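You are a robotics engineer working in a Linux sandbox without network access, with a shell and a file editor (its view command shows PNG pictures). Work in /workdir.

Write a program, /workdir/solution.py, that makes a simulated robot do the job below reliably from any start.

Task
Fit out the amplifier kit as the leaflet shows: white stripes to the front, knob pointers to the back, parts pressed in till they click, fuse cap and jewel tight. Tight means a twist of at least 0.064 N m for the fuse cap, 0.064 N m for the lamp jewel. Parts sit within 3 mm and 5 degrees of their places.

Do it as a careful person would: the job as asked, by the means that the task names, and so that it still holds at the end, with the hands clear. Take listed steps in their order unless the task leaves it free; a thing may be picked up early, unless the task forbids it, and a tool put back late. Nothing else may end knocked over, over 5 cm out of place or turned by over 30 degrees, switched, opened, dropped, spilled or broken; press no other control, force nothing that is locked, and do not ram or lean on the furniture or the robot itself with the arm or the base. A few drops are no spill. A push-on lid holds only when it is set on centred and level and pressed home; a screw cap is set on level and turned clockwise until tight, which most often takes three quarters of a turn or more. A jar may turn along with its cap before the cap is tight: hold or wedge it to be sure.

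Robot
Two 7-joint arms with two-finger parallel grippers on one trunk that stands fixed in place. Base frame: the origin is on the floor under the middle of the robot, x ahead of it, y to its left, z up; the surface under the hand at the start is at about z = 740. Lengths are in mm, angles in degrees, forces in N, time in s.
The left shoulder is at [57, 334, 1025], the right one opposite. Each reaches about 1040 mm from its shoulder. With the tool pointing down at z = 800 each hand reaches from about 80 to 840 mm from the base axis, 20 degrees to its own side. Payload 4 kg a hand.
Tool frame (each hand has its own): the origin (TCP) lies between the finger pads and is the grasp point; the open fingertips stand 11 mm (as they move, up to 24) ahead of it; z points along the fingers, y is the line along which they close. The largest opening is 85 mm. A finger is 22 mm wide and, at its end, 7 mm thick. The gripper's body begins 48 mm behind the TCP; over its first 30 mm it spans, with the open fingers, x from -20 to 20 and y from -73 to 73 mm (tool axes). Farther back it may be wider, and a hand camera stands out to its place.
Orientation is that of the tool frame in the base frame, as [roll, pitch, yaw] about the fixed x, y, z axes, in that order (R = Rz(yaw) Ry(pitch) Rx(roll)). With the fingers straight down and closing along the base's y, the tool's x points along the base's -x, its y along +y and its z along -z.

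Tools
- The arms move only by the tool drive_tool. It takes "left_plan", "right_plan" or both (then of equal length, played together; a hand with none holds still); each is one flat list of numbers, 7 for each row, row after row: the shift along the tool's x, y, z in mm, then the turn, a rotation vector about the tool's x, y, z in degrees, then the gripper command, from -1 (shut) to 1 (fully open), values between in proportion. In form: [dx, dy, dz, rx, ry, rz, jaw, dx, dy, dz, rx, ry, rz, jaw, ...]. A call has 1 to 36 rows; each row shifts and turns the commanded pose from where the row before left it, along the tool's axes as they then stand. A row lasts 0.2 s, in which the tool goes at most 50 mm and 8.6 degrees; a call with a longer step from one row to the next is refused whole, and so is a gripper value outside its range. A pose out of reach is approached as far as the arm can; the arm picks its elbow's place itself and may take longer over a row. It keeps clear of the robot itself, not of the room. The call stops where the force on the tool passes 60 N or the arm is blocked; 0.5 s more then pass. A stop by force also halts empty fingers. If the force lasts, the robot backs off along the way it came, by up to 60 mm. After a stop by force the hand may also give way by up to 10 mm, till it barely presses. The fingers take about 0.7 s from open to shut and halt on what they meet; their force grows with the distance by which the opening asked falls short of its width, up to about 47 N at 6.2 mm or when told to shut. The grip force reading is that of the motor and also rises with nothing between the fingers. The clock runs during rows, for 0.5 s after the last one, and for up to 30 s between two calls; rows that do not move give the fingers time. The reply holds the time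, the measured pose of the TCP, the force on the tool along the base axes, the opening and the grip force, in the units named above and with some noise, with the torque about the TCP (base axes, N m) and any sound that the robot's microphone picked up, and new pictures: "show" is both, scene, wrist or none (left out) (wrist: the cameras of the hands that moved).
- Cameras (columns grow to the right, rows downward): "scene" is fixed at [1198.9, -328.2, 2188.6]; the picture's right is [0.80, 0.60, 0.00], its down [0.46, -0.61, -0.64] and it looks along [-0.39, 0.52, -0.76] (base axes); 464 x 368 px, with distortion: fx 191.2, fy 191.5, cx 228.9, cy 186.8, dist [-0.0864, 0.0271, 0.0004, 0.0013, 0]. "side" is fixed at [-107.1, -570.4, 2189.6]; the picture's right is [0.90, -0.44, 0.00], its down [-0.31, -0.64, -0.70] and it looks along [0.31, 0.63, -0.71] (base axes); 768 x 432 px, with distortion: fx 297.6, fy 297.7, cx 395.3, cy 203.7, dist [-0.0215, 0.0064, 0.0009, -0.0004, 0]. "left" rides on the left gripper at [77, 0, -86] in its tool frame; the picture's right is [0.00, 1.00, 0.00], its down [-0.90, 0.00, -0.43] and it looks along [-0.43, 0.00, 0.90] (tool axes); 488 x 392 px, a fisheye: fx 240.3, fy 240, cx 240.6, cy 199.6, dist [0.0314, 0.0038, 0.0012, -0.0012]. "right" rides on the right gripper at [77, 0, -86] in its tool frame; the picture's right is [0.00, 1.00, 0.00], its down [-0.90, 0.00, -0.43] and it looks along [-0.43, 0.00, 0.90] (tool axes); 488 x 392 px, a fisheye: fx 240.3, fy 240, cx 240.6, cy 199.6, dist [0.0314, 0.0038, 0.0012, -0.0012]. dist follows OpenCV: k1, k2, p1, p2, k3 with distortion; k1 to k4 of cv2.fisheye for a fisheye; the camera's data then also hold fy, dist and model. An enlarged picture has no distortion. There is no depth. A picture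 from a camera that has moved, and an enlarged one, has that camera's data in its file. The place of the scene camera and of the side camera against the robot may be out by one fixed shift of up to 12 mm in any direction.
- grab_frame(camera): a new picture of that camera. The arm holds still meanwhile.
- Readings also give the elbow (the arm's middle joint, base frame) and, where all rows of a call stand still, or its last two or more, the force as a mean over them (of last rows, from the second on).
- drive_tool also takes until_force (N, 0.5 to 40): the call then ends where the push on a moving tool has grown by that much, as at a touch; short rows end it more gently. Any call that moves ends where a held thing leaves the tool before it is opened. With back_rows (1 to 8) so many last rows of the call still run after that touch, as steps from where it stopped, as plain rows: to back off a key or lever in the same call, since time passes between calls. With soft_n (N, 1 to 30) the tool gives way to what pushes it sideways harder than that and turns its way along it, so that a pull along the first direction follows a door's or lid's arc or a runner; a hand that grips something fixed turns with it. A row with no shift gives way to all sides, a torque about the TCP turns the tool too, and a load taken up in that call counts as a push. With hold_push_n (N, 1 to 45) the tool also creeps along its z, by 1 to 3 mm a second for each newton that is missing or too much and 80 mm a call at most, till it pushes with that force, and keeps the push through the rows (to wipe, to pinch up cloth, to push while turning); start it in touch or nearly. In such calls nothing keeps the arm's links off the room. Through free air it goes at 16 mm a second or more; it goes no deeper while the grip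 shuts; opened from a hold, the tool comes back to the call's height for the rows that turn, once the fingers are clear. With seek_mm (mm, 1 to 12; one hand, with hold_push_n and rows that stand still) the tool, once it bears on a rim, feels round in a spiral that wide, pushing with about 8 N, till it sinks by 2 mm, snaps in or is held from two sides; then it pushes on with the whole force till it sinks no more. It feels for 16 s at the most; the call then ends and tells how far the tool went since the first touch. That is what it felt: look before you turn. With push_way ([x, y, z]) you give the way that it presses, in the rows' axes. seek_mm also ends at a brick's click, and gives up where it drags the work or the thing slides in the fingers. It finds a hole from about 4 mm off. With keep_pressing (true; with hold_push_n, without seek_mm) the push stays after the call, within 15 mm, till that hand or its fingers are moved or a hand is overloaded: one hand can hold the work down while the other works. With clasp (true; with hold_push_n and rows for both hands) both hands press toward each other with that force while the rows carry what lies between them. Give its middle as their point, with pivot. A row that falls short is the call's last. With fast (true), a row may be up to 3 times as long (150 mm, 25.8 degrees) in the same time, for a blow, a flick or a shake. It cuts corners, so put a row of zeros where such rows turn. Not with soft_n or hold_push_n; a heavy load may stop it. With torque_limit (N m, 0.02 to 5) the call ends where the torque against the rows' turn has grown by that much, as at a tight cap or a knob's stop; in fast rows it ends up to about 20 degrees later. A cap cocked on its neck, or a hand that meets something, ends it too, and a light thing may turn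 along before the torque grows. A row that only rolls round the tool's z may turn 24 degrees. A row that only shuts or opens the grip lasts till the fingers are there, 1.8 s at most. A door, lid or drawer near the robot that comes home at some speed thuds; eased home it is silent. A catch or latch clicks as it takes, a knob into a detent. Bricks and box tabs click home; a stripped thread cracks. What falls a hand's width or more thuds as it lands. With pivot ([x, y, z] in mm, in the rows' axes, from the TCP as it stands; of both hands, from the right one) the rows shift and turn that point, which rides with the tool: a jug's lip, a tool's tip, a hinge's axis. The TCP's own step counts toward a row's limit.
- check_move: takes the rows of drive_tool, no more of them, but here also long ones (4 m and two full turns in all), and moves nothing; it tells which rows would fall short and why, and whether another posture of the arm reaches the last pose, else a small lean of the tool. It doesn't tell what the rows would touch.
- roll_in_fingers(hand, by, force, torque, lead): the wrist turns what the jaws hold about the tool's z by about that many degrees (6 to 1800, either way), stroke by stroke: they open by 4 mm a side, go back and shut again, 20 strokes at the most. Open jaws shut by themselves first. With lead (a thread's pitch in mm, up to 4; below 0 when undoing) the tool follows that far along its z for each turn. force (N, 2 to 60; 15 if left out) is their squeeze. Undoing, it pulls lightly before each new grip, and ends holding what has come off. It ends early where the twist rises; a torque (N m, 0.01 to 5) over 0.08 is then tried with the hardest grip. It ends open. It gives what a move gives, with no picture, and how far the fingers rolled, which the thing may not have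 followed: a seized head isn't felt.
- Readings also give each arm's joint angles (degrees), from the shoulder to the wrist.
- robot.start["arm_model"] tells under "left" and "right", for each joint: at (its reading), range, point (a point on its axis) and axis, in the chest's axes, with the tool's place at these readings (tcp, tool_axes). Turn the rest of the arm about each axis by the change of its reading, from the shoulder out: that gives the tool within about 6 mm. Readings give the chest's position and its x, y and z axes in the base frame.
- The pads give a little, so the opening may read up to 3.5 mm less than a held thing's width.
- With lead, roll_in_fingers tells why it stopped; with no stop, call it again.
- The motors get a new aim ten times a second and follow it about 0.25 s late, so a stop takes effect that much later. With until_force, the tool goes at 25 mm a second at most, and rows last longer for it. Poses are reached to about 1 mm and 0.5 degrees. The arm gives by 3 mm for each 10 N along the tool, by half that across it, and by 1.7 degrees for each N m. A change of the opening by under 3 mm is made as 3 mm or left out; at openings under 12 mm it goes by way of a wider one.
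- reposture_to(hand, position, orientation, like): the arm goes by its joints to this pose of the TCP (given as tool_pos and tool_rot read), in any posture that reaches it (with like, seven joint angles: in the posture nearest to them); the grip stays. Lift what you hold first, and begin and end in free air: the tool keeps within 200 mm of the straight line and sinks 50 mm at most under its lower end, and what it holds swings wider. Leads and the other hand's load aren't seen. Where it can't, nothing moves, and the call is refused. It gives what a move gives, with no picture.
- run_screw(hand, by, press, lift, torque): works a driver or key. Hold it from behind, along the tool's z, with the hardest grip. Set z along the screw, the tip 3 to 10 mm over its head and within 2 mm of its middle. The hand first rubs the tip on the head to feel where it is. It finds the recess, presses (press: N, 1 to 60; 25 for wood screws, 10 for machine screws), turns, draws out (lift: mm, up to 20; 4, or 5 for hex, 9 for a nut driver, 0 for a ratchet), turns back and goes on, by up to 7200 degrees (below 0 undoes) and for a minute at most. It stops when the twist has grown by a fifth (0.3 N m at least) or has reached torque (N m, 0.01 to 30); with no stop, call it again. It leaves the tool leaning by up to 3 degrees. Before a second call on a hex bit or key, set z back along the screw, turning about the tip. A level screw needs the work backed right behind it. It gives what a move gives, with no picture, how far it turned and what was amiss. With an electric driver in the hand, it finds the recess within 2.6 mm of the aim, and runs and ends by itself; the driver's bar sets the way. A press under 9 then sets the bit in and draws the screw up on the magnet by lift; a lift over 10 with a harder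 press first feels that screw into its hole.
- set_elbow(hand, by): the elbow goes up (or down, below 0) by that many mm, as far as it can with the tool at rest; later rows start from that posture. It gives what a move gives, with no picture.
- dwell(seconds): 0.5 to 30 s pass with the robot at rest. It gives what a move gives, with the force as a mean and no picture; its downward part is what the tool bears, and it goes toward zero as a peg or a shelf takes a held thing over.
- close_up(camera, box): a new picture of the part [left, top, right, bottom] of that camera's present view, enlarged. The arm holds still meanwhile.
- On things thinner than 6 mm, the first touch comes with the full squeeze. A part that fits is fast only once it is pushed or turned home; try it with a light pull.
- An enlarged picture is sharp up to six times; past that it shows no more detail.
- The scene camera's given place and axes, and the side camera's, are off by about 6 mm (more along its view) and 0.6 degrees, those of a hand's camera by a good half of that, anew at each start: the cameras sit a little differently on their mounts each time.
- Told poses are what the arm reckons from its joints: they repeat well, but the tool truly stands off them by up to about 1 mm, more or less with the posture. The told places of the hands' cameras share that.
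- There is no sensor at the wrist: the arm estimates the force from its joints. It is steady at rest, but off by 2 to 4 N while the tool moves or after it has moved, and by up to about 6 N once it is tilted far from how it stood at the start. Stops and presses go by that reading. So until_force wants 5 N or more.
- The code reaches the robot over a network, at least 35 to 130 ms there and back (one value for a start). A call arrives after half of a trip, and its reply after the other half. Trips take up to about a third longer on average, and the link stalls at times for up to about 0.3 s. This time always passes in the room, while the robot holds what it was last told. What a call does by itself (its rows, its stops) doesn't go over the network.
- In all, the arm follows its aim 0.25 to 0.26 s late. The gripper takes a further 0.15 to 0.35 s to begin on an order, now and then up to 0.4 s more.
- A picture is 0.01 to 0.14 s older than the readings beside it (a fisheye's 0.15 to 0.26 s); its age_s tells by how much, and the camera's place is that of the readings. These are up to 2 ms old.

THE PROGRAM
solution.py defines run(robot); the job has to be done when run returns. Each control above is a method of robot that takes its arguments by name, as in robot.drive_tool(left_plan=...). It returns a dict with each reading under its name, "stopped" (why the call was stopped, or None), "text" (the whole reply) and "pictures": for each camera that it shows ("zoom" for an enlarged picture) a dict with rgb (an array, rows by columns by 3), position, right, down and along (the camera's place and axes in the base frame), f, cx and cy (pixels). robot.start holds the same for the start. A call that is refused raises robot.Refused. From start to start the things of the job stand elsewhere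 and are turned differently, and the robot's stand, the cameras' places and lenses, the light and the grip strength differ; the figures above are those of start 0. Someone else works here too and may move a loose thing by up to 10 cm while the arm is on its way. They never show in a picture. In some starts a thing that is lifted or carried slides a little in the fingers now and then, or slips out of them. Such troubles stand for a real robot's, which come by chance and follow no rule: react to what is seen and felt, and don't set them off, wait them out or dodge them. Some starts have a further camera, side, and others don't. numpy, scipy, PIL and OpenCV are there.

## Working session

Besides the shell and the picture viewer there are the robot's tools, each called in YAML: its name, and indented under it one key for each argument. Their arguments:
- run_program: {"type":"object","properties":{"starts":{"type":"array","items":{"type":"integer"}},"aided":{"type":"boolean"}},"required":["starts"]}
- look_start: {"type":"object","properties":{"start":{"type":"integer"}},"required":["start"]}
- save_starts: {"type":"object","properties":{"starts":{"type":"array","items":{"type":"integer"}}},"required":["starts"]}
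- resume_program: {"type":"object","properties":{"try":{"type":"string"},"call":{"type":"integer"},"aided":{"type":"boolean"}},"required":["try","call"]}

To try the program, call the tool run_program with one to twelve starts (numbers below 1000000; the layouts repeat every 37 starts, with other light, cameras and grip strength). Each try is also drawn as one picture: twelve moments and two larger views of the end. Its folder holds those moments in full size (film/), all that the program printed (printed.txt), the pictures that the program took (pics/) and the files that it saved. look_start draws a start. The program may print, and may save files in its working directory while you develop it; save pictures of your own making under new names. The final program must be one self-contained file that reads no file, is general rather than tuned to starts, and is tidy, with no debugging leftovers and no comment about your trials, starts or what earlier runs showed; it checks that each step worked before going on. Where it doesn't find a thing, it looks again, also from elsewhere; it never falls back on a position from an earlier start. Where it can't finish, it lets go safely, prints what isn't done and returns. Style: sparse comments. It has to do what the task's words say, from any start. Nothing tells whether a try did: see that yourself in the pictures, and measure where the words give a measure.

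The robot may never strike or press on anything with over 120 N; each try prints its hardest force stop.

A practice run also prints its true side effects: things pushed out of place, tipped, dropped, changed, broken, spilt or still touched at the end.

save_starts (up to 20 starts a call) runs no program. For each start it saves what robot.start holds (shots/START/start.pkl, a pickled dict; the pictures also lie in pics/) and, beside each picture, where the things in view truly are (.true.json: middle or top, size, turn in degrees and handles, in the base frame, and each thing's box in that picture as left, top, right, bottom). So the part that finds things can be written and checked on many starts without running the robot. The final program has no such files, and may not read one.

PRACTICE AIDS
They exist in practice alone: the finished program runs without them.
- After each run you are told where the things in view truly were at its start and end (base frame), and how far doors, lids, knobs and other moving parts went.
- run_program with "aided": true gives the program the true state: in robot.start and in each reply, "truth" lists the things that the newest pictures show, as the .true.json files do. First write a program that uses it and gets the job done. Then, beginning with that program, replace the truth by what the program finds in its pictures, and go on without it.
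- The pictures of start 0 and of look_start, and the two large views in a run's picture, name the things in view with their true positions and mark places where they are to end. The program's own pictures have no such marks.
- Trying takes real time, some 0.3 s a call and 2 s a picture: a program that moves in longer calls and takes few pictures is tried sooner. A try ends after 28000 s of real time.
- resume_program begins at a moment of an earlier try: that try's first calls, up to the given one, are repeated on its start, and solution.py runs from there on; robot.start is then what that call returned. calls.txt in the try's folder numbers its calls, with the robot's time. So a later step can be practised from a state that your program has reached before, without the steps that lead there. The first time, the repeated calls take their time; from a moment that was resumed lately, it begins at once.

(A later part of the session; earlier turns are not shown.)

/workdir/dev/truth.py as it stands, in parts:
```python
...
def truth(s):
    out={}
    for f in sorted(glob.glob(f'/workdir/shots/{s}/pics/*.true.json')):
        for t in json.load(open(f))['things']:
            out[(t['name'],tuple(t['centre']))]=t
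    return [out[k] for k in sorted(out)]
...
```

```bash
cd /workdir; cat src/c_find.py src/d_arm.py
```

```text
# ---------------------------------------------------------------- finding things

@dataclass
class Frame:
    """Where the chassis or a board stands; its origin is at height 0."""
    origin: np.ndarray
    yaw: float

    def at(self, x, y, z):
        return self.origin + rot(UP, self.yaw) @ (x, y, z)

    def covers(self, points, half):
        return (abs((points - self.origin) @ rot(UP, self.yaw))[..., :2] < half).all(-1)


def best_of(name, views, foot, axis, shifts, spread):
    """For each pose, its best score and the foot that gave it."""
    scores = np.concatenate([agreement(name, views, foot[i:i + 250], axis[i:i + 250], shifts, spread)
                             for i in range(0, len(foot), 250)])
    return scores.max(1), foot + shifts[scores.argmax(1)]


def refine(name, views, foot, axis, steps, turn=0., pitch=0., rise=0.):
    """Coarse-to-fine search round a pose; `turn` and `pitch` are degrees, `rise` mm, for each mm of step."""
    half = KINDS[name].length / 2 if name in KINDS else 0
    level = unit(np.cross(axis, UP)) if abs(axis[2]) < 0.9 else heading(0.)
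    score = 0
    for step in steps:
        around, five = step * np.arange(-3, 4), step * np.arange(-2, 3)
        turns = grid(five * turn if turn else [0], five * pitch if pitch else [0])
        axes = rot(unit(np.cross(level, axis)), turns[:, 0]) @ rot(level, turns[:, 1]) @ axis
        feet = foot + half * (axis - axes)
        scores, feet = best_of(name, views, feet, axes, grid(around, around, five * rise if rise else [0]), step)
        k = scores.argmax()
        score, foot, axis = scores[k], feet[k], axes[k]
    return score, foot, axis


def refit(name, views, frame, steps=(1, 0.4)):
    score, origin, axis = refine(name, views, frame.origin, heading(frame.yaw), steps, turn=0.5)
    return score, Frame(origin, bearing(axis))


def find_frames(name, views, width, period):
    """The likeliest places of the chassis or a board, as (score, frame), the best first."""
    poses = grid(np.arange(400, 801, 80), np.arange(-width, width + 1, 80), [0], np.arange(0, period, 5))
    around = np.arange(-36, 40, 8)
    scores, feet = best_of(name, views, poses[:, :3], heading(poses[:, 3]), grid(around, around, [0]), 4.5)
    found = []
    for _ in range(8):
        k = scores.argmax()
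        found.append(refit(name, views, Frame(feet[k], poses[k, 3]), (3, 1.5, 0.6)))
        scores[(np.linalg.norm(feet - feet[k], axis=1) < 30) & (abs(wrap(poses[:, 3] - poses[k, 3])) < 90)] = 0
    return sorted(found, key=lambda fit: -fit[0])


def find_boards(views):
    """The valve block and the tray, told apart by the tray's rim, with the lower of their scores."""
    found = find_frames('block', views, 560, 90)
    blocks = [found[0], max(found, key=lambda fit: fit[0] * (np.linalg.norm(fit[1].origin - found[0][1].origin) > 180))]
    trays = [refit('tray', views, frame, (2, 1, 0.5)) for _, frame in blocks]
    k = int(np.argmax([tray[0] - block[0] for tray, block in zip(trays, blocks)]))
    return min(blocks[1 - k][0], trays[k][0]), blocks[1 - k][1], trays[k][1]


FINE = 0.25


def dots(angles, radius, size, inner, outer):
    g = np.arange(-outer, outer + FINE / 2, FINE)
    x, y = np.meshgrid(g, g)
    distance = np.min([np.hypot(x - a, y - b) for a, b, _ in radius * heading(angles)], 0)
    mask = (np.hypot(x, y) > inner) & (np.hypot(x, y) < outer) & ~((abs(x) < 3) & (y < 0) & (y > -7.5))
    return ramp(distance, size + 0.4, size - 0.4).astype(np.float32), mask.astype(np.float32)


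PIN_HOLES, DIAL = dots(np.arange(22.5, 360, 45), 8.73, 1.7, 6, 11.5), dots(np.arange(-45, 226, 27), 16.4, 1.1, 14, 19)
LANDMARKS = [(x, y, SOCKET_TOP) for x, y in SOCKETS] + [(x, y, DECK) for _, x, y in STEPS[-1]]


def sightings(view, chassis, reach):
    """The sockets and dials that the picture shows within `reach` of their places, as (landmark, point)."""
    found = []
    for landmark in LANDMARKS:
        (template, mask), sign = (PIN_HOLES, -1) if landmark[2] == SOCKET_TOP else (DIAL, 1)
        middle = chassis.at(*landmark)
        if not view.sees(middle + 16 * heading(np.arange(0., 360, 45))).all():
            continue
        patch = view.plan(middle, len(template) // 2 * FINE + reach, FINE, chassis.yaw)[..., 0].astype(np.float32)
        match = np.nan_to_num(sign * cv2.matchTemplate(patch, template, cv2.TM_CCOEFF_NORMED, mask=mask), posinf=0)
        j, i = np.unravel_index(match.argmax(), match.shape)
        if 0.62 < match[j, i] <= 1 and min(i, j) > 0 and max(i, j) < len(match) - 1:
            x, y = ((k + 0.5 * (a - c) / (a - 2 * b + c - 1e-9)) * FINE - reach
                    for k, (a, b, c) in ((i, match[j, i - 1:i + 2]), (j, match[j - 1:j + 2, i])))
            found.append((landmark, chassis.at(landmark[0] + x, landmark[1] + y, landmark[2])))
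    return found


def adjust(views, chassis, reach, cameras=()):
    """Fits the chassis, and the mounts of those cameras, to the landmarks; also tells how many were seen."""
    seen = [(view, [(mark, view.project(point)) for mark, point in sightings(view, chassis, reach)]) for view in views]
    seen = [(view, *map(np.array, zip(*marks))) for view, marks in seen if marks]
    count = sum(len(marks) for _, marks, _ in seen)
    if count < 3:
        return chassis, count

    def misses(x):
        for camera, fix in zip(cameras, x[3:].reshape(-1, 6)):
            camera.fix = fix.copy()
        for view in views:
            view.correct()
        out = [x[3:] * np.tile([0.05, 0.05, 0.05, 0.4, 0.4, 0.4], len(cameras))]
        for view, marks, pixels in seen:
            points = np.r_[x[:2], 0] + marks @ rot(UP, x[2]).T
            size = np.linalg.norm(points - view.eye, axis=1, keepdims=True) / view.f
            out.append(((view.project(points) - pixels) * size).ravel())
        return np.concatenate(out)
    x = np.concatenate([chassis.origin[:2], [chassis.yaw], *(camera.fix for camera in cameras)])
    x = least_squares(misses, x, loss='cauchy', f_scale=reach / 10).x
    misses(x)
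    return Frame(np.r_[x[:2], 0], x[2]), count


@dataclass(eq=False)
class Part:
    name: str
    foot: np.ndarray            # middle of its lower end
    axis: np.ndarray
    mark: np.ndarray = None     # the way its stripe faces; for a knob, away from its pointer
    home: bool = False
    score: float = 0.

    @property
    def kind(self):
        return KINDS[self.name]

    @property
    def upright(self):
        return self.axis[2] > 0.9

    @property
    def middle(self):
        return self.foot + self.axis * self.kind.length / 2

    @property
    def frame(self):
        """Its axes: toward its mark if that is known, else upward or ahead; sideways; along it."""
        x = self.mark if self.mark is not None else heading(0.) if abs(self.axis[2]) > 0.9 else UP
        y = unit(np.cross(self.axis, x))
        return np.stack([np.cross(y, self.axis), y, self.axis], 1)

    def obstacles(self):
        if self.upright:
            steps = [(self.kind.walls[-1][3], self.kind.length)]
            steps += [(r0, z1 if r1 == r0 else (z0 + z1) / 2) for z0, r0, z1, r1, _ in self.kind.walls
                      if r0 > steps[0][0] + 0.5]
            return [(*(self.foot + z * self.axis)[:2], 0, 0, 0, r, self.foot[2] + z) for r, z in steps]
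        top = self.middle[2] + abs(self.axis[2]) * self.kind.length / 2 + self.kind.radius
        return [(*self.middle[:2], bearing(self.axis), self.kind.length / 2, self.kind.radius, 0, top)]

    def overlaps(self, other):
        a, b = (p.foot + np.outer(np.linspace(0.2, 0.8, 5) * p.kind.length, p.axis) for p in (self, other))
        return np.linalg.norm(a[:, None] - b, axis=-1).min() < 0.8 * (self.kind.radius + other.kind.radius)


class Bench:
    """What is known of the things on the table."""

    def __init__(self):
        self.chassis = self.block = self.tray = self.stand = None
        self.back = 740.
        self.parts = []

    @property
    def holes(self):
        return np.array([self.block.at(x, y, BLOCK_TOP - SPIGOT) for x, y in PITCH * grid((-1, 0, 1), (-1, 0, 1))])

    def level(self, points):
        return np.select([self.chassis.covers(points, (200, 100)), self.block.covers(points, BOARD),
                          self.tray.covers(points, BOARD)], [DECK, BLOCK_TOP, TRAY_FLOOR], TABLE)

    def obstacles(self, but=None):
        """Rows of (x, y, yaw, half length, half width, corner radius, top); the leaflet slopes up behind the kit."""
        rows = [(self.back + 500 + 20 * k, 0, 0, 500, 2000, 0, TABLE + 35 * (k + 1)) for k in range(9)]
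        if self.tray is None:
            return rows + [(0, 0, 0, 2000, 2000, 0, 870)]
        rows.append((0, 0, 0, 2000, 2000, 0, TABLE))
        boxes = [(self.chassis, 0, 0, 200, 100, 0, DECK), (self.block, 0, 0, BOARD, BOARD, 0, BLOCK_TOP),
                 (self.tray, 0, 0, BOARD, BOARD, 0, TRAY_FLOOR)]
        for s in (-1, 1):
            boxes += [(self.chassis, s * 160, 70, 36, 27, 0, 858), (self.chassis, s * 162, -70, 0, 0, 8, 812),
                      (self.tray, s * (BOARD - RIM / 2), 0, RIM / 2, BOARD, 0, TRAY_RIM),
                      (self.tray, 0, s * (BOARD - RIM / 2), BOARD, RIM / 2, 0, TRAY_RIM)]
        boxes += [(self.chassis, x, y, 0, 0, 16 if z > DECK else 3, SOCKET_TOP) for x, y, z in LANDMARKS]
        if self.stand is not None:
            boxes.append((self.stand, 0, 0, 12, 12, 0, STAND_TOP))
        rows += [(*frame.at(x, y, 0)[:2], frame.yaw, *size) for frame, x, y, *size in boxes]
        return rows + [row for part in self.parts if part is not but for row in part.obstacles()]

    def mark_back(self):
        """Notes how far back the kit reaches."""
        corners = [frame.at(x * a, y * b, 0)[0] for x, y in grid((-1, 1), (-1, 1)) for frame, a, b in
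                   ((self.chassis, 200, 100), (self.block, BOARD, BOARD), (self.tray, BOARD, BOARD))]
        self.back = max(self.back, max(corners) + 25)

    def guesses(self, name, views, middle, half, lying, count):
        """The best matches for a part that stands or lies within `half` of the middle, on whatever is there."""
        kind = KINDS[name]
        tiles = middle * (1, 1, 0) + grid(*(np.arange(-h, h + 1, 32) for h in np.broadcast_to(half, 2)), [0])
        tiles = tiles[tiles[:, 0] < self.back + 48]
        levels = self.level(tiles[:, None] + grid((-15, 15), (-15, 15), [0]))
        spots = np.unique((tiles[:, None] + levels[..., None] * UP).reshape(-1, 3), axis=0)
        if not len(spots):
            return []
        axes = heading(np.arange(0., 360, 15)) if lying else UP[None]
        axis, foot = np.tile(axes, (len(spots), 1)), np.repeat(spots, len(axes), 0)
        level = foot[:, 2].copy()
        if lying:
            foot = foot + UP * kind.radius - axis * kind.length / 2
        step = 4 if lying and name != 'fuse' else 2
        around = np.arange(step / 2 - 16, 16, step)
        scores, feet = best_of(name, views, foot, axis, grid(around, around, [0]), 0.55 * step)
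        middles = feet + axis * kind.length / 2
        scores[self.level(middles) != level] = 0
        found = []
        while len(found) < count and scores.max() > 0.15:
            k = scores.argmax()
            score, foot, way = refine(name, views, feet[k], axis[k], (1.5, 0.6), turn=3 * lying, pitch=1.5 * lying)
            found.append(Part(name, foot, way, score=score))
            scores[(np.linalg.norm(middles - middles[k], axis=1) < 20) & (axis @ axis[k] > -0.5)] = 0
        return found

    def in_holes(self, name, views):
        places = self.holes if KINDS[name].plug else [self.stand.at(0, 0, TRAY_FLOOR)] * (name == 'fuse')
        fits = [refine(name, views, place, UP, (0.6, 0.3)) for place in places]
        return [Part(name, foot, UP, score=score) for score, foot, _ in fits]

    def find_stand(self, views):
        """The fuse's little block stands in a corner of the tray."""
        fits = [refit('stand', views, Frame(self.tray.at(x, y, 0), self.tray.yaw), (1.5, 0.5))
                for x, y in PITCH * grid((-1, 1), (-1, 1))]
        self.stand = max(fits, key=lambda fit: fit[0])[1]

    def missing(self):
        return [name for name, kind in KINDS.items() if sum(p.name == name for p in self.parts) < kind.count]

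    def admit(self, guesses, least=0.62):
        for part in sorted(guesses, key=lambda p: -p.score):
            if part.score >= least and part.name in self.missing() and not any(map(part.overlaps, self.parts)):
                self.parts.append(part)

    def candidates(self, names, views, middle, half, count):
        found = [part for name in names for part in self.in_holes(name, views)]
        found += [part for name in names for lying in (False, True)
                  for part in self.guesses(name, views, middle, half, lying, count)]
        return sorted(found, key=lambda part: -part.score)


# ---------------------------------------------------------------- the arms

SHOULDER, UPPER_ARM, FOREARM, WRIST, REACH = np.array([60., 332., 1025.]), 420.8, 314.4, 309.5, 728.
JOINT_LIMITS = np.array([175, 126, 175, 145, 175, 117, 175])
CAMERA, ACROSS, DOWN = np.array([77., 0., -86.]), np.array([0., 1., 0.]), np.diag([1., -1., -1.])


def attitude(yaw, lean):
    """The tool pointing down with its camera toward `yaw`, then leant by a level rotation vector."""
    return Rotation.from_rotvec(lean, degrees=True).as_matrix() @ rot(UP, yaw) @ DOWN


def yaw_and_lean(R):
    lean = unit(np.cross(-UP, R[:, 2])) * np.degrees(np.arccos(np.clip(-R[2, 2], -1, 1)))
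    return bearing(rot(lean, -1) @ R[:, 0]), lean


def joints(side, p, R, swivel=30.):
    """Joint angles for tool poses, and how far the wrist is from the shoulder."""
    mirror = np.array([1., side, 1.])
    R = R * mirror[:, None] * mirror
    to_wrist = p * mirror - WRIST * R[:, :, 2] - SHOULDER
    far = np.linalg.norm(to_wrist, axis=1)
    u, length = unit(to_wrist), np.clip(far, 120, 734)[:, None]
    v = unit(UP - u * u[:, 2:])
    k = (UPPER_ARM ** 2 - FOREARM ** 2 + length ** 2) / (2 * length)
    elbow = k * u + np.sqrt(UPPER_ARM ** 2 - k ** 2) * (heading(swivel)[0] * v + heading(swivel)[1] * np.cross(v, u))
    q, frame = [], np.eye(3)
    for link in (unit(elbow), unit(length * u - elbow), R[:, :, 2]):
        local = (link[:, None] @ frame)[:, 0]
        q += [bearing(local), np.degrees(np.arccos(np.clip(local[:, 2], -1, 1)))]
        frame = frame @ rot(UP, q[-2]) @ rot(ACROSS, q[-1])
    return np.stack([-q[0], *q[1:], bearing((-R[:, None, :, 0] @ frame)[:, 0])], 1), far


def penalty(x, least, enough):
    return np.where(x < least, np.inf, ramp(x, enough, least) ** 2)


def strain(side, p, R):
    """The cost of holding tool poses: infinite out of reach, small well within it."""
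    q, far = joints(side, p, R)
    room = (JOINT_LIMITS - abs(q)).min(1)
    return (8 * penalty(REACH - far, 0, 30) + 15 * penalty(room, 6, 25) + 15 * penalty(far, 300, 400)
            + 15 * penalty(q[:, 5], 12, 30))


def within_reach(side, p, R):
    """The poses, drawn level toward the shoulder where they are too far from it."""
    to_wrist = p - WRIST * R[:, :, 2] - SHOULDER * (1, side, 1)
    spare = np.sqrt(np.maximum(REACH ** 2 - to_wrist[:, 2] ** 2, 1)) - np.hypot(*to_wrist.T[:2])
    return p + np.minimum(spare, 0)[:, None] * unit(to_wrist * (1, 1, 0))


def fingertip(width):
    return np.interp(width, (0, 20, 40, 60, 85), (24, 24.2, 22.9, 19, 11))


def hand_shape(width, play=0.):
    """The gripper, opened by `play` beyond that width, as balls (x, y, z, radius) in the tool frame."""
    h, tip = (width + play) / 2, fingertip(width)
    finger = np.vstack([
        grid(np.linspace(-11, 11, 5), (h, h + 7), [tip], [0]), grid((-11, 11), (h, h + 7), tip - np.r_[6, 13, 24], [0]),
        grid((-7, 0, 7), [h + 13], tip - np.r_[7, 20, 33], [0]), grid((-7, 7), (h + 10, h + 23), [tip - 46], [7.5]),
        grid((-12, 12), [h / 2 + 6], [-42], [7]), grid((-7, 7), [h / 2 + 40], [-45], [8]),
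        grid((-8, 8), (12, 34, 56), [-68], [13]), [(-40, 9, -92, 14), (58, 25, -150, 28)]])
    body = np.vstack([grid([0], [0], np.arange(-125, -350, -45), [48]), [(86, 0, -98, 21), (55, 0, -105, 20)]])
    return np.vstack([finger, finger * (1, -1, 1, 1), body])


def distances(balls, p, R, obstacles, margin):
    """For each obstacle near the balls at those poses: their distances beside it and above it, and their radii."""
    x, y, z = (p[:, :, None] + R @ balls[:, :3].T).astype(np.float32).transpose(1, 0, 2)
    size = balls[:, 3].astype(np.float32)
    low, bounds = (z - size).min(0), np.array([(x - size).min(), (y - size).min(), (x + size).max(), (y + size).max()])
    for cx, cy, yaw, hx, hy, radius, top in np.asarray(obstacles, np.float32):
        near, reach = low < top + margin, np.hypot(hx, hy) + radius + margin
        if near.any() and bounds[0] - reach < cx < bounds[2] + reach and bounds[1] - reach < cy < bounds[3] + reach:
            c, s, _ = heading(yaw)
            u, v = x[:, near] - cx, y[:, near] - cy
            beside = np.hypot(np.maximum(abs(c * u + s * v) - hx, 0), np.maximum(abs(c * v - s * u) - hy, 0)) - radius
            yield np.maximum(beside, 0), z[:, near] - top, size[near]


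def crowding(balls, p, R, obstacles, least=1., enough=9.):
    """The cost of coming straight down to the poses: infinite where something is in the way."""
    cost = np.zeros(len(p))
    for beside, above, size in distances(balls, p, R, obstacles, enough):
        cost += penalty((np.hypot(beside, np.maximum(above, 0)) - size).min(1), least, enough) ** 2
    return 30 * cost


def headroom(balls, p, R, obstacles, margin):
    """How far the poses have to rise to pass over everything."""
    return max([0.] + [np.where(beside - size < margin, margin + size - above, 0).max()
                       for beside, above, size in distances(balls, p, R, obstacles, margin)])


class Trouble(Exception):
    """A step did not go as planned."""


class Hand:
    def __init__(self, job, index):
        self.job, self.robot, self.index = job, job.robot, index
        self.name, self.side = (('left', 1), ('right', -1))[index]
        self.lens, self.camera = self.robot.start['pictures'][self.name], Camera()
        self.opening = float(self.reading('grip_width'))
        self.load = np.zeros((0, 4))

    def reading(self, key):
        return np.array(self.job.reply[f'{self.name}_{key}'], float)

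    @property
    def p(self):
        return self.reading('tool_pos')

    @property
    def R(self):
        return Rotation.from_euler('xyz', self.reading('tool_rot'), degrees=True).as_matrix()

    @property
    def width(self):
        return float(self.reading('grip_width'))

    @property
    def shape(self):
        return np.vstack([hand_shape(max(self.width, self.opening)), self.load])

    def rows(self, poses, stride=45., swing=8.):
        """Rows that lead from the present pose through the poses."""
        p, R, rows = self.p, self.R, []
        for p1, R1 in poses:
            turn = Rotation.from_matrix(R.T @ R1).as_rotvec(degrees=True)
            n = int(max(np.linalg.norm(p1 - p) / stride, np.linalg.norm(turn) / swing)) + 1
            rows += [np.r_[(p1 - p) / n @ R @ rot(turn, i / n), turn / n] for i in range(n)]
            p, R = p1, R1
        return rows

    def plan(self, rows):
        jaw = np.clip(self.opening / 42.5 - 1, -1, 1)
        return {f'{self.name}_plan': [float(x) for row in rows for x in (*row, jaw)]}

    def drive(self, rows, still=0, **options):
        """Plays the rows; tells why they were cut short, if they were."""
        rows = list(rows) + [np.zeros(6)] * still
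        for i in range(0, len(rows), 36):
            self.job.note(self.robot.drive_tool(**self.plan(rows[i:i + 36]), **options))
            if self.job.reply['stopped']:
                break
        return self.job.reply['stopped']

    def move(self, p, R=None, stride=45., still=2, **options):
        return self.drive(self.rows([(p, self.R if R is None else R)], stride), still, **options)

    def settle(self, p, R, stride=45.):
        for _ in range(3):
            if self.move(p, R, stride):
                raise Trouble(f"the {self.name} hand was stopped: {self.job.reply['stopped']}")
            if np.linalg.norm(self.p - p) < 0.3 and np.linalg.norm(self.R - R) < 0.008:
                return
        if np.linalg.norm(self.p - p) > 1.5 or np.linalg.norm(self.R - R) > 0.04:
            raise Trouble(f'the {self.name} hand falls short of its pose')

    def grip(self, opening):
        self.opening = opening
        self.drive([], 2)

    def route(self, p, R, obstacles, margin):
        """The better of the two ways round to a pose, as level waypoints above everything."""
        (yaw0, lean0), (yaw1, lean1), routes = yaw_and_lean(self.R), yaw_and_lean(R), []
        short = wrap(yaw1 - yaw0)
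        for turn in (short, short - np.copysign(360, short)):
            n = int(max(np.linalg.norm(p - self.p) / 44, np.hypot(turn, np.linalg.norm(lean1 - lean0)) / 7.8)) + 2
            t = np.linspace(0, 1, n)[:, None]
            ps, Rs = self.p + t * (p - self.p), attitude(yaw0 + t[:, 0] * turn, lean0 + t * (lean1 - lean0))
            ps[:, 2] = max(p[2], self.p[2])
            for _ in range(2):
                ps[:, 2] += headroom(self.shape, within_reach(self.side, ps, Rs), Rs, obstacles, margin)
            ps = within_reach(self.side, ps, Rs)
            q, _ = joints(self.side, ps, Rs)
            routes.append((1e3 * (abs(np.diff(q[:, 6])).max() > 180) + n + ps[0, 2] / 20, ps, Rs))
        return min(routes, key=lambda route: route[0])[1:]

    def travel(self, p, R, obstacles):
        """Up, across and straight down to the pose."""
        ps, Rs = self.route(p, R, obstacles, 22)
        up, down = (np.linspace(a, (*a[:2], ps[0, 2]), int((ps[0, 2] - a[2]) / 45) + 2) for a in (self.p, p))
        up, down = ([(a, b) for a in within_reach(self.side, line, b[None])[1:]]
                    for line, b in ((up, self.R), (down[::-1], R)))
        poses = up + list(zip(ps, Rs)) + down[:-1] + [(p, R)]
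        poses.insert(len(up) + len(ps), (ps[-1], R))
        if not self.can_follow(poses):
            self.pass_through(up)
            ps, _ = self.route(p, R, obstacles, 75)
            self.pass_through([(ps[0], self.R)])
            self.reposture(ps[-1], R)
            poses = [(ps[-1], R)] + down[:-1] + [(p, R)]
        self.pass_through(poses)
        if np.linalg.norm(self.p - p) > 0.5 or np.linalg.norm(self.R - R) > 0.012:
            self.settle(p, R)

    def can_follow(self, poses):
        rows = self.rows(poses[::-len(poses) // 30][::-1], 4000, 180)
        return 'fall short' not in self.robot.check_move(**self.plan(rows))['text']

    def pass_through(self, poses):
        if self.drive(self.rows(poses, 49, 8.5), 2):
            raise Trouble(f"the {self.name} hand was stopped: {self.job.reply['stopped']}")

    def reposture(self, p, R):
        like = joints(self.side, p[None], R[None])[0][0]
        try:
            self.job.note(self.robot.reposture_to(
                hand=self.name, position=p.tolist(), like=like.tolist(),
                orientation=Rotation.from_matrix(R).as_euler('xyz', degrees=True).tolist()))
        except self.robot.Refused as refusal:
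            raise Trouble(f'the {self.name} arm cannot get there: {refusal}')

    def pixel(self, points):
        """Where points of the tool frame lie in the hand camera's fisheye picture."""
        c = (points - CAMERA) @ np.array([[0, 1, 0], [-0.903, 0, -0.429], [-0.429, 0, 0.903]]).T
        angle = np.arctan2(np.hypot(c[..., 0], c[..., 1]), c[..., 2])[..., None]
        radius = self.lens['f'] * angle * (1 + self.lens['dist'][0] * angle ** 2)
        return (self.lens['cx'], self.lens['cy']) + radius * unit(c[..., :2])

    def shoot(self, box):
        rows, columns = self.lens['rgb'].shape[:2]
        box = np.clip(box, 0, (columns - 1, rows - 1) * 2).astype(int).tolist()
        return View(self.robot.close_up(camera=self.name, box=box)['pictures']['zoom'], self.camera)

    def look(self, point, size):
        """An enlarged picture of the space `size` mm across round the point."""
        local = (point - self.p) @ self.R
        half = np.clip(self.lens['f'] * np.arctan(size / 2 / np.linalg.norm(local - CAMERA)), 40, 160)
        middle = np.clip(self.pixel(local), half, np.array(self.lens['rgb'].shape[1::-1]) - 1 - half)
        return self.shoot(np.r_[middle - half, middle + half])

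    def look_wide(self):
        """An enlarged picture of all that the fingers leave free."""
        u, v = self.pixel(np.array([0, 0, fingertip(self.width) + 12]))
        return self.shoot((u - v / 2 - 10, 0, u + v / 2 + 10, v + 20))
```

```bash
cd /workdir; cat src/e_plan.py src/f_eyes.py; cat dev/lay.py dev/build.sh dev/h_survey.py dev/t4.py dev/sv.py dev/tr.py
```

```text
# ---------------------------------------------------------------- choosing grips

SPINS = np.arange(0., 360, 5)
SPIN_SUMS = np.add.outer(np.arange(len(SPINS)), np.arange(len(SPINS))) % len(SPINS)
PLAY, REGRIP = 8., 14.


def holds_for(kind, upright):
    """Rows of (tilt against the part's axis, reach of the fingertips past it, cost)."""
    height, _, lowest = kind.grip
    rows = set()
    for tilt in range(-40, 41, 4) if upright else [s * t for s in (-1, 1) for t in range(30, 106, 5)]:
        c, s, _ = heading(abs(tilt))
        room = (height - lowest - 11 * s) / max(c, 0.01)
        for depth in {min(d, room) for d in ((20, 9) if upright else (12, 8, 5, 3))}:
            if depth >= 2.5:
                rows.add((tilt, depth, 0.3 * abs(tilt) * upright + 20 / depth))
    return np.array(sorted(rows))


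def tool_poses(part, holds, spins):
    """The tool's poses on the part, by hold and spin about the part's axis."""
    height, width, _ = part.kind.grip
    R = part.frame @ rot(UP, spins) @ DOWN @ rot(ACROSS, -holds[:, 0])[:, None]
    return part.foot + height * part.axis + (holds[:, 1, None, None] - fingertip(width)) * R[..., 2], R


def grip_costs(part, holds, obstacles):
    """The cost of having a hand on the part, by hand, hold and spin."""
    p, R = tool_poses(part, holds, SPINS)
    costs, chosen = np.full((2, *p.shape[:2]), np.inf), R[..., 2, 2] < -0.3
    p, R = p[chosen], R[chosen]
    reach = np.array([strain(side, p, R) + 0.3 * strain(side, p + 90 * UP, R) for side in (1, -1)])
    able = np.isfinite(reach).any(0)
    if able.any():
        reach[:, able] += crowding(hand_shape(part.kind.grip[1], PLAY), p[able], R[able], obstacles)
    costs[:, chosen] = reach
    return costs


@dataclass
class Leg:
    """One carry: which hand holds the part how, and the pose that it is brought to."""
    cost: float
    hand: int
    hold: np.ndarray
    spin: float
    goal: Part


class Carries:
    """The cheapest carry between two poses, for each turn of the part about its axis."""

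    def __init__(self, start, end, holds):
        self.total = (start + holds[:, 2:])[:, :, None] + end[:, :, SPIN_SUMS]
        self.costs, self.holds = self.total.min((0, 1, 3)), holds

    def leg(self, costs, goal):
        turn = int(costs.argmin())
        hand, hold, spin = np.unravel_index(self.total[:, :, turn].argmin(), self.total[:, :, turn].shape)
        mark = rot(goal.axis, SPINS[turn]) @ goal.frame[:, 0]
        return Leg(costs[turn], int(hand), self.holds[hold], SPINS[spin], replace(goal, mark=mark))


def free_spots(bench, part, near, count):
    """Clear places on the mat in front of the kit, the nearest first."""
    spots = grid(np.arange(320, 661, 56), np.arange(-540, 541, 60), [TABLE + 3])
    spots = spots[np.isfinite(crowding(np.array([[0, 0, 65, 64.]]), spots, np.eye(3),
                                       [row[:6] + (900,) for row in bench.obstacles(part) if row[6] > TABLE]))]
    picked = []
    for spot in sorted(spots - 3 * UP, key=lambda spot: np.linalg.norm(spot - near)):
        if len(picked) < count and all(np.linalg.norm(spot - other) > 110 for other in picked):
            picked.append(spot)
    return picked


def stops_for(bench, part, target):
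    """Places where the part can stand on its way."""
    if part.kind.plug:
        stops = [Part(part.name, hole, UP) for hole in bench.holes]
        return [stop for stop in stops if not any(stop.overlaps(other) for other in bench.parts if other is not part)]
    if part.name == 'fuse':
        return [Part('fuse', bench.stand.at(0, 0, TRAY_FLOOR), UP)]
    return [Part(part.name, spot, UP) for spot in free_spots(bench, part, (part.foot + target.foot) / 2, 5)]


def plan_leg(bench, part, target):
    """The next carry on the part's cheapest way home: straight there, or by way of a stop for a new grip."""
    kind, obstacles = part.kind, bench.obstacles(part)
    holds, usual = holds_for(kind, part.upright), holds_for(kind, True)
    start, end = grip_costs(part, holds, obstacles), grip_costs(target, usual, obstacles)
    legs = [Leg(np.inf, 0, holds[0], 0, target)]
    if part.upright or part.name == 'fuse':
        direct = Carries(start, end if part.upright else grip_costs(target, holds, obstacles), holds)
        legs.append(direct.leg(direct.costs + np.where(kind.keyed * SPINS > 0, np.inf, 0), target))
    if legs[-1].cost < REGRIP + 8:
        return legs[-1]

    stops = []
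    for stop in stops_for(bench, part, target):
        there = grip_costs(stop, usual, obstacles)
        onward = Carries(there, end, usual).costs
        onward = np.roll(onward[::-1], 1) if kind.keyed and part.upright else onward.min()
        there = there if part.upright else grip_costs(stop, holds, obstacles)
        first = Carries(start, there, holds)
        legs.append(first.leg(first.costs + REGRIP + np.minimum(onward, 150), stop))
        stops.append(there + REGRIP + np.min(onward))

    if not part.upright and stops and min(leg.cost for leg in legs) > 4 * REGRIP:
        for spot, yaw in product(free_spots(bench, part, np.r_[450, 0.7 * part.foot[1], TABLE], 2), range(0, 360, 60)):
            laid = Part(part.name, spot + UP * kind.radius - heading(yaw) * kind.length / 2, heading(yaw))
            there = grip_costs(laid, holds, obstacles)
            onward = (there.min(2) + np.min(stops, (0, 3)) + holds[:, 2]).min()
            first = Carries(start, there, holds)
            legs.append(first.leg(first.costs + REGRIP + onward, laid))
    return min(legs, key=lambda leg: leg.cost)


def plan_strokes(bench, part):
    """The hand, hold and range of spins that screw the part in most easily."""
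    holds = holds_for(part.kind, True)
    costs = grip_costs(part, holds, bench.obstacles(part)) + holds[:, 2:]
    best = (np.inf,)
    for steps in (4, 6, 9, 12, 18, 24):
        worst = costs[:, :, SPIN_SUMS[:steps + 1]].max(2) + 200 / steps
        hand, hold, spin = np.unravel_index(worst.argmin(), worst.shape)
        best = min(best, (worst[hand, hold, spin], int(hand), hold, SPINS[spin] + SPINS[steps], SPINS[steps]))
    if not np.isfinite(best[0]):
        raise Trouble(f'no hand can turn the {part.name}')
    return best[1], holds[best[2]], best[3], best[4]


# ---------------------------------------------------------------- looking round

class Station:
    """The robot at its bench: whose turn it is, and what it has seen."""

    def __init__(self, robot):
        self.robot, self.reply = robot, robot.start
        self.heard = ''
        self.mounts = np.zeros((2, 6))
        self.hands = [Hand(self, 0), Hand(self, 1)]
        self.bench = Bench()
        self.dice = np.random.default_rng(0)

    def note(self, reply):
        self.reply = reply
        self.heard += str(reply.get('heard') or '')

    def park(self, hand):
        p = np.array([380., 460. * hand.side, 1010.])
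        if np.linalg.norm(hand.p - p) > 20:
            hand.travel(p, attitude(90. * hand.side, np.zeros(3)), self.bench.obstacles())

    def go(self, hand, p, R, but=None):
        self.park(self.hands[1 - hand.index])
        hand.travel(p, R, self.bench.obstacles(but))

    def face(self, point, azimuth, slant, distance, hands=None, yaw=None, but=None):
        """Brings a camera to where it sees the point from about that side, slant and distance; returns its hand."""
        n, obstacles, best = 1500, self.bench.obstacles(), (np.inf,)
        for spread in (1, 2.5):
            miss = self.dice.normal(size=(n, 6)) * spread
            away = rot(UP, azimuth + 15 * miss[:, 0]) @ rot(ACROSS, slant + 6 * miss[:, 1]) @ UP
            eye = point + away * distance * np.exp(0.12 * miss[:, 2:3])
            turn = self.dice.uniform(0, 360, n) if yaw is None else yaw + 15 * miss[:, 3]
            R = attitude(turn, np.c_[12 * miss[:, 4:], np.zeros(n)])
            p = eye - R @ CAMERA
            aside = self.hands[0].pixel(((point - p)[:, None] @ R)[:, 0]) - (240, 135)
            cost = (miss[:, :3] ** 2).sum(1) + 0.3 * (miss[:, 3:] ** 2).sum(1) + ((aside / (60, 45)) ** 2).sum(1)
            keep = np.argsort(cost)[:400]
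            p, R, away, cost = p[keep], R[keep], away[keep], cost[keep]
            sight = point + away[:, None] * np.arange(6, 130, 8)[:, None]
            hidden = crowding(np.zeros((1, 4)), sight.reshape(-1, 3), np.eye(3), self.bench.obstacles(but), 0.5, 4)
            cost += np.minimum(hidden.reshape(len(p), -1).max(1), 30) * (but is not None)
            for hand in hands or self.hands:
                total = (cost + 0.5 * strain(hand.side, p, R) + crowding(hand.shape, p, R, obstacles, 15, 30)
                         + np.linalg.norm(p - hand.p, axis=1) / 200 + np.linalg.norm(R - hand.R, axis=(1, 2)))
                k = total.argmin()
                best = min(best, (total[k], hand, p[k], R[k]), key=lambda option: option[0])
            if best[0] < 15:
                break
        if not np.isfinite(best[0]):
            raise Trouble('no camera gets a view of the place')
        self.go(*best[1:])
        return best[1]

    def sweep(self, hand):
        """Wide pictures of that hand's half of the table."""
        return [(hand.index, self.face(np.array([x, y * hand.side, TABLE]), 180, slant, 350, [hand]).look_wide())
                for x, y, slant in ((470, 500, 3), (700, 500, 18), (700, 290, 18), (470, 290, 3), (470, 80, 3),
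                                    (700, 80, 18))]

    def study_chassis(self, hand):
        """Pictures of the sockets with the hand turned three ways, which shows how its camera is mounted."""
        near = min((self.bench.chassis.at(x, 0, SOCKET_TOP) for x in (-60, 0, 60)),
                   key=lambda point: np.linalg.norm(point - SHOULDER * (1, hand.side, 1)))
        return [(hand.index, self.face(near, 180 if k == 0 else yaw, slant, distance, [hand], yaw).look(near, 220))
                for k, (yaw, slant, distance) in enumerate(((150 * hand.side, 20, 260), (60 * hand.side, 8, 190),
                                                            (-70 * hand.side, 8, 190)))]
from main import *
from truth import truth
from tr import NM
import pickle,os
def layout(s):
    T=truth(s); b=Bench(); c=[t for t in T if 'chassis' in t['name']][0]; b.chassis=Frame(np.array(c['centre'][:2]+[0.]),c['yaw'])
    for t in T:
        if t['name'] not in NM: continue
        n=NM[t['name']]; k=KINDS[n]; c=np.array(t['centre'])
        if t['tilt']>30:
            ax=heading(t['yaw']+LY); b.parts.append(Part(n,np.r_[c[:2],(746 if c[2]>760 else 740)+k.radius]-ax*k.length/2,ax))
        else: b.parts.append(Part(n,np.r_[c[:2],t['foot_top_z'][0]+0.4*k.plug],UP,heading(t['yaw']-90.)))
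    P=np.array([p.foot[:2] for p in b.parts if p.kind.plug and p.upright and p.foot[2]>744]); best=(1e9,)
    H=PITCH*grid((-1,0,1),(-1,0,1))
    for yaw in np.arange(-15,15,0.5):
        G=H@rot(UP,yaw)[:2,:2].T
        for g in G:
            o=P[0]-g; d=np.linalg.norm(P[:,None]-(o+G),axis=-1).min(1).sum(); best=min(best,(d,yaw,*o))
    b.block=Frame(np.r_[best[2:],0],best[1])
    L=np.array([(-66,66),(2,70),(12,28),(2,-16),(-33,20),(66,66),(66,0),(66,-66),(0,-66)],float); P=np.array([p.foot[:2] for p in b.parts if not p.kind.plug and p.upright]); best=(1e9,)
    for yaw in np.arange(-15,15,0.5):
        G=L@rot(UP,yaw)[:2,:2].T
        for g in G:
            for q in P:
                o=q-g; d=np.minimum(np.linalg.norm(P[:,None]-(o+G),axis=-1).min(1),10).sum(); best=min(best,(d,yaw,*o))
    b.tray=Frame(np.r_[best[2:],0],best[1]); b.stand=Frame(b.tray.at(-66,66,0),b.tray.yaw)
    for n,xy,a in (('fuse',L[0],0),('knob',L[1],-65),('knob',L[2],-130),('knob',L[3],-20),('knob',L[4],-100),('cap',(-66,-22),0),('jewel',(-64,-68),0)):
        p=Part(n,b.tray.at(*xy,746),UP,heading(a-90.))
        if n in b.missing() and not any(map(p.overlaps,b.parts)): b.parts.append(p)
    b.mark_back(); b.back=max([b.back]+[max(p.foot[0],(p.foot+p.axis*p.kind.length)[0])+p.kind.radius+5 for p in b.parts])
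    return b
LY=0
def simulate(s):
    b=layout(s); out=[]
    for step in STEPS:
        for n,x,y in step:
            tg=Part(n,b.chassis.at(x,y,KINDS[n].seat),UP,heading(b.chassis.yaw-90.),home=True); txt=n[:2]+':'
            for i in range(5):
                c=[p for p in b.parts if p.name==n and not p.home]
                if not c: txt+='none'; break
                c=[p for p in c if p.upright] or c
                leg,p=min(((plan_leg(b,p,tg),p) for p in c),key=lambda x:x[0].cost)
                if not np.isfinite(leg.cost): txt+='FAIL'; b.parts.remove(p); break
                txt+=f"{'LR'[leg.hand]}{leg.hold[0]:.0f}{'' if leg.goal.home else '>' if leg.goal.upright else '_'}"+(f"({leg.cost:.0f})" if leg.cost>(25 if leg.goal.home else 60) else '')
                b.parts[b.parts.index(p)]=leg.goal
                if leg.goal.home:
                    if n in('cap','jewel'):
                        try: h,hold,sp,rg=plan_strokes(b,leg.goal); txt+=f"~{'LR'[h]}{hold[0]:.0f}/{rg:.0f}"
                        except Trouble: txt+='~FAIL'
                    break
            out.append(txt)
    return ' '.join(out)
if __name__=='__main__':
    import sys,time
    for s in map(int,sys.argv[1:]): t=time.time(); print(s,simulate(s),f'{time.time()-t:.0f}s',flush=True)
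#!/bin/bash
cd /workdir; cat src/[a-y]_*.py > dev/main.py
if [ "$1" == "final" ]; then cp dev/main.py solution.py; else cat dev/main.py ${1:+dev/$1} > solution.py; fi

import pickle, time
np.set_printoptions(precision=2, suppress=True, linewidth=170)
def run(robot):
    st = Station(robot); b = st.bench; t0=time.time()
    rp=Hand.reposture
    def rp2(self,p,R): print('reposture',self.name,p); rp(self,p,R)
    Hand.reposture=rp2
    wide = st.sweep(st.hands[0]) + st.sweep(st.hands[1]); vs=[v for _,v in wide]
    sc, b.chassis = find_frames('chassis', vs, 320, 360)[0]
    b.chassis, st.mounts, n = adjust(wide, b.chassis, st.mounts, 10)
    sb, b.block, b.tray = find_boards(vs); b.mark_back()
    b.parts=[Part('rectifier',h,UP) for h in b.holes]+[Part('shield',b.tray.at(x,y,746),UP) for x,y in 66*grid((-1,0,1),(-1,0,1))]
    cal=[]; near=[]
    for hand in st.hands[::-1]:
        cal += st.study_chassis(hand)
        fr = b.block if hand.side>0 else b.tray; c=fr.at(0,0,770)
        for az in (140,220): near.append((hand.index, st.face(c,az,22,270,[hand]).look(c,270)))
    for reach in (8,3): b.chassis, st.mounts, n = adjust(wide+cal, b.chassis, st.mounts, reach)
    c=[t for t in robot.start['truth'] if 'chassis' in t['name']][0]
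    print(round(sc,2),round(sb,2),n,b.chassis.origin[:2]-c['centre'][:2],round(b.chassis.yaw,1),c['yaw'],st.reply['t'],round(time.time()-t0),round(time.process_time()))
    pickle.dump(dict(wide=[(h,v.picture) for h,v in wide],cal=[(h,v.picture) for h,v in cal],near=[(h,v.picture) for h,v in near],mounts=st.mounts,chassis=(b.chassis.origin,b.chassis.yaw)),open('survey.pkl','wb'))
from sv import *
ims=[]
def show(p,T_):
    d=match(p,T_)[0]
    return f"{p.name[:4]}{'' if p.upright else '_L'}:{p.score:.2f}"+('+' if d is not None and d<6 else '')
for s in map(int,sys.argv[1:]):
    b,V=survey(s); T_=truth(s); t=time.time()
    sc,b.block,b.tray=find_boards(V['wide']); vs=V['near']
    b.block=refit('block',vs,b.block)[1]; b.tray=refit('tray',vs,b.tray)[1]; b.mark_back(); b.find_stand(vs)
    print(s,'boards',round(float(sc),2),'chassis',[round(float(x[0]),2) for x in find_frames('chassis',V['wide'],320,360)[:4]],b.back,round(time.time()-t))
    G=[p for n in KINDS if KINDS[n].plug for p in b.in_holes(n,vs[2:])]+b.candidates([n for n in KINDS if not KINDS[n].plug],vs[:2],b.tray.origin,96,6)
    b.admit(G)
    print('  ',' '.join(show(p,T_) for p in b.parts),round(time.time()-t)); print('   rest',' '.join(show(p,T_)+'*'*any(map(p.overlaps,b.parts)) for p in sorted([g for g in G if g not in b.parts],key=lambda p:-p.score)[:9]))
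    if b.missing():
        G=b.candidates(b.missing(),V['wide']+vs,np.array([600,0,0]),(288,608),5); G=[g for g in G if not any(map(g.overlaps,b.parts))]
        print('   missing',b.missing(),' '.join(show(p,T_) for p in G[:9]),round(time.time()-t))
    ims.append(draw(vs[0],[(p.name,p.foot,p.axis) for p in b.parts if not p.kind.plug]))
mont(ims,4,450)
from mont import *
from main import *
from draw import draw
from truth import truth
from tr import *
import time,sys,glob
np.set_printoptions(precision=2,suppress=True,linewidth=170)
def survey(s):
    D=pickle.load(open(sorted(glob.glob(f'/workdir/runs/*_start{s}/survey.pkl'))[-1],'rb'))
    C=[Camera(),Camera()]; C[0].fix,C[1].fix=D['mounts']
    V={k:[View(p,C[h]) for h,p in D[k]] for k in ('wide','cal','near')}
    C[0].balance(V['wide'][:6]); C[1].balance(V['wide'][6:])
    b=Bench(); b.chassis=Frame(*D['chassis'])
    return b,V
import numpy as np
from scipy.spatial.transform import Rotation
NM={'rectifier valve':'rectifier','output valve':'output','plug-in capacitor':'capacitor','preamp valve':'preamp','valve shield':'shield','mains fuse':'fuse','control knob':'knob','fuse cap':'cap','lamp jewel':'jewel'}
def match(part,T):
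    c=[(np.linalg.norm(np.array(t['centre'])-part.middle),i) for i,t in enumerate(T) if NM.get(t['name'])==part.name]
    if not c: return None,None
    d,i=min(c); return d,T[i]
```

```bash
cd /workdir; cat dev/truth.py dev/fake.py dev/draw.py dev/mont.py; python - <<'E'
import sys; sys.path.insert(0,'dev')
from truth import truth
for t in truth(4): print(t)
E
ls shots | tr '\n' ' '
```

```text
import json,glob,sys
def truth(s):
    out={}
    for f in sorted(glob.glob(f'/workdir/shots/{s}/pics/*.true.json')):
        for t in json.load(open(f))['things']:
            out[(t['name'],tuple(t['centre']))]=t
    return [out[k] for k in sorted(out)]
if __name__=='__main__':
    for s in sys.argv[1:]:
        print('start',s)
        for t in truth(s): print('  ',t['name'],t['centre'],t['size'],t['yaw'],t['tilt'],t['foot_top_z'],{k:v for k,v in t.items() if k not in('name','centre','size','yaw','tilt','foot_top_z','box')})
import numpy as np, pickle
from scipy.spatial.transform import Rotation
class Fake:
    class Refused(Exception): pass
    def __init__(s,n):
        s.start=pickle.load(open(f'/workdir/shots/{n}/start.pkl','rb')); s.r=dict(s.start); s.rows=0
    def drive_tool(s,**k):
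        r=dict(s.r)
        for h in ('left','right'):
            if h+'_plan' in k:
                p=np.array(r[h+'_tool_pos']); R=Rotation.from_euler('xyz',r[h+'_tool_rot'],degrees=True).as_matrix()
                rows=np.reshape(k[h+'_plan'],(-1,7)); assert len(rows)<=36; s.rows+=len(rows)
                for w in rows:
                    assert np.linalg.norm(w[:3])<=50 and (np.linalg.norm(w[3:6])<=8.6), w
                    p=p+R@w[:3]; R=R@Rotation.from_rotvec(w[3:6],degrees=True).as_matrix()
                r[h+'_tool_pos']=p; r[h+'_tool_rot']=Rotation.from_matrix(R).as_euler('xyz',degrees=True); r[h+'_grip_width']=(w[6]+1)*42.5
        r['stopped']=None; s.r=r; return r
    def check_move(s,**k):
        assert all(len(v)<=36*7 for v in k.values()); return {'text':'every row is in reach'}
    def close_up(s,camera,box): print(camera,box,np.round(s.r[camera+'_tool_pos']),np.round(s.r[camera+'_tool_rot']),s.rows); return {'pictures':{'zoom':s.start['pictures'][camera]}}
import numpy as np, cv2
from main import *
def draw(view, items, scale=1, gain=None):
    im=view.rgb.astype(float); im=np.clip(im*(gain or 215/np.percentile(im,99)),0,255).astype(np.uint8)
    im=cv2.resize(im,None,fx=scale,fy=scale,interpolation=cv2.INTER_CUBIC)
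    for it in items:
        name,foot,axis=it[:3]
        P,l,w=outline(name,view,np.array([foot],float),np.array([axis],float)); uv=(view.project(P[0])+0.5)*scale-0.5
        for (x,y),b,ww in zip(uv,l[0],w[0].sum(-1)):
            if ww<=1e-4: continue
            if b<BINS:
                a=b*np.pi/BINS; d=np.array([-np.sin(a),np.cos(a)])*2.5
                cv2.line(im,tuple(((np.r_[x,y]-d)*16).astype(int).tolist()),tuple(((np.r_[x,y]+d)*16).astype(int).tolist()),(0,255,255),1,cv2.LINE_AA,4)
            else: cv2.circle(im,(int(x),int(y)),1,(255,0,255),-1)
        if len(it)>3:
            x,y=(view.project(np.array(foot,float))+0.5)*scale; cv2.putText(im,it[3],(int(x)-20,int(y)-8),0,0.4,(255,255,0),1,cv2.LINE_AA)
    return im
import cv2,numpy as np,pickle
def mont(ims,cols,size=488,out='/workdir/dev/a.png',flip=False,gain=1.0):
    t=[]
    for a in ims:
        if flip: a=a[::-1,::-1]
        h,w=a.shape[:2]; s=size/max(h,w)
        b=cv2.resize(np.ascontiguousarray(a),(int(w*s),int(h*s)),interpolation=cv2.INTER_CUBIC if s>1 else cv2.INTER_AREA)
        if b.ndim==2: b=np.dstack([b]*3)
        c=np.zeros((size,size,3),np.uint8); c[:b.shape[0],:b.shape[1]]=np.clip(b*gain,0,255); t.append(c)
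    while len(t)%cols: t.append(np.zeros_like(t[0]))
    a=np.vstack([np.hstack(t[i:i+cols]) for i in range(0,len(t),cols)])
    cv2.imwrite(out,a[...,::-1])
def load(f):
    return [list(s['pictures'].values())[0] for s in pickle.load(open(f,'rb'))]
{'name': 'amplifier chassis', 'centre': [513.0, -77.0, 799.0], 'size': [400.0, 200.0, 118.0], 'yaw': -93.0, 'tilt': 0, 'foot_top_z': [740.0, 858.0], 'box': [457, 244, 597, 348]}
{'name': 'control knob', 'centre': [600.0, -334.0, 755.0], 'size': [26.0, 26.0, 18.0], 'yaw': -66.0, 'tilt': 0, 'foot_top_z': [746.0, 764.0], 'box': [605, 331, 616, 341]}
{'name': 'mains fuse', 'centre': [532.0, -338.0, 762.0], 'size': [6.0, 6.0, 32.0], 'yaw': -91.0, 'tilt': 0, 'foot_top_z': [746.0, 778.0]}
{'name': 'output valve', 'centre': [676.0, 331.0, 795.0], 'size': [37.0, 37.0, 98.0], 'yaw': -70.0, 'tilt': 0, 'foot_top_z': [745.0, 844.0]}
{'name': 'output valve', 'centre': [716.0, 123.0, 758.0], 'size': [37.0, 37.0, 98.0], 'yaw': -81.0, 'tilt': 90, 'foot_top_z': [737.0, 779.0], 'box': [518, 256, 535, 269]}
{'name': 'plug-in capacitor', 'centre': [543.0, 198.0, 782.0], 'size': [33.0, 33.0, 74.0], 'yaw': -25.0, 'tilt': 0, 'foot_top_z': [745.0, 819.0], 'box': [467, 250, 471, 268]}
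{'name': 'plug-in capacitor', 'centre': [610.0, 331.0, 782.0], 'size': [33.0, 33.0, 74.0], 'yaw': -105.0, 'tilt': 0, 'foot_top_z': [745.0, 819.0], 'box': [459, 232, 468, 250]}
{'name': 'preamp valve', 'centre': [484.0, 368.0, 754.0], 'size': [29.0, 29.0, 72.0], 'yaw': 166.0, 'tilt': 92, 'foot_top_z': [736.0, 772.0], 'box': [422, 248, 436, 260]}
{'name': 'preamp valve', 'centre': [544.0, 265.0, 781.0], 'size': [29.0, 29.0, 72.0], 'yaw': -50.0, 'tilt': 0, 'foot_top_z': [745.0, 817.0], 'box': [456, 244, 464, 261]}
{'name': 'preamp valve', 'centre': [544.0, 331.0, 781.0], 'size': [29.0, 29.0, 72.0], 'yaw': -80.0, 'tilt': 0, 'foot_top_z': [745.0, 817.0], 'box': [445, 237, 453, 254]}
{'name': 'preamp valve', 'centre': [610.0, 265.0, 781.0], 'size': [29.0, 29.0, 72.0], 'yaw': -140.0, 'tilt': 0, 'foot_top_z': [745.0, 817.0]}
{'name': 'rectifier valve', 'centre': [676.0, 265.0, 797.0], 'size': [43.0, 43.0, 104.0], 'yaw': -40.0, 'tilt': 0, 'foot_top_z': [745.0, 849.0]}
{'name': 'valve shield', 'centre': [596.0, -470.0, 786.0], 'size': [37.0, 37.0, 80.0], 'yaw': -91.0, 'tilt': 0, 'foot_top_z': [746.0, 826.0], 'box': [646, 332, 666, 368]}
{'name': 'valve shield', 'centre': [662.0, -471.0, 786.0], 'size': [37.0, 37.0, 80.0], 'yaw': -91.0, 'tilt': 0, 'foot_top_z': [746.0, 826.0], 'box': [663, 326, 682, 360]}
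{'name': 'valve shield', 'centre': [663.0, -405.0, 786.0], 'size': [37.0, 37.0, 80.0], 'yaw': -91.0, 'tilt': 0, 'foot_top_z': [746.0, 826.0], 'box': [640, 314, 659, 347]}
{'name': 'valve shield', 'centre': [722.0, -298.0, 758.0], 'size': [37.0, 37.0, 80.0], 'yaw': -85.0, 'tilt': 90, 'foot_top_z': [740.0, 777.0], 'box': [613, 305, 644, 328]}
0 1 10 11 12 13 14 15 16 17 18 19 2 20 21 22 23 24 25 26 27 28 29 3 30 31 32 33 34 35 36 4 5 6 7 8 9 
```

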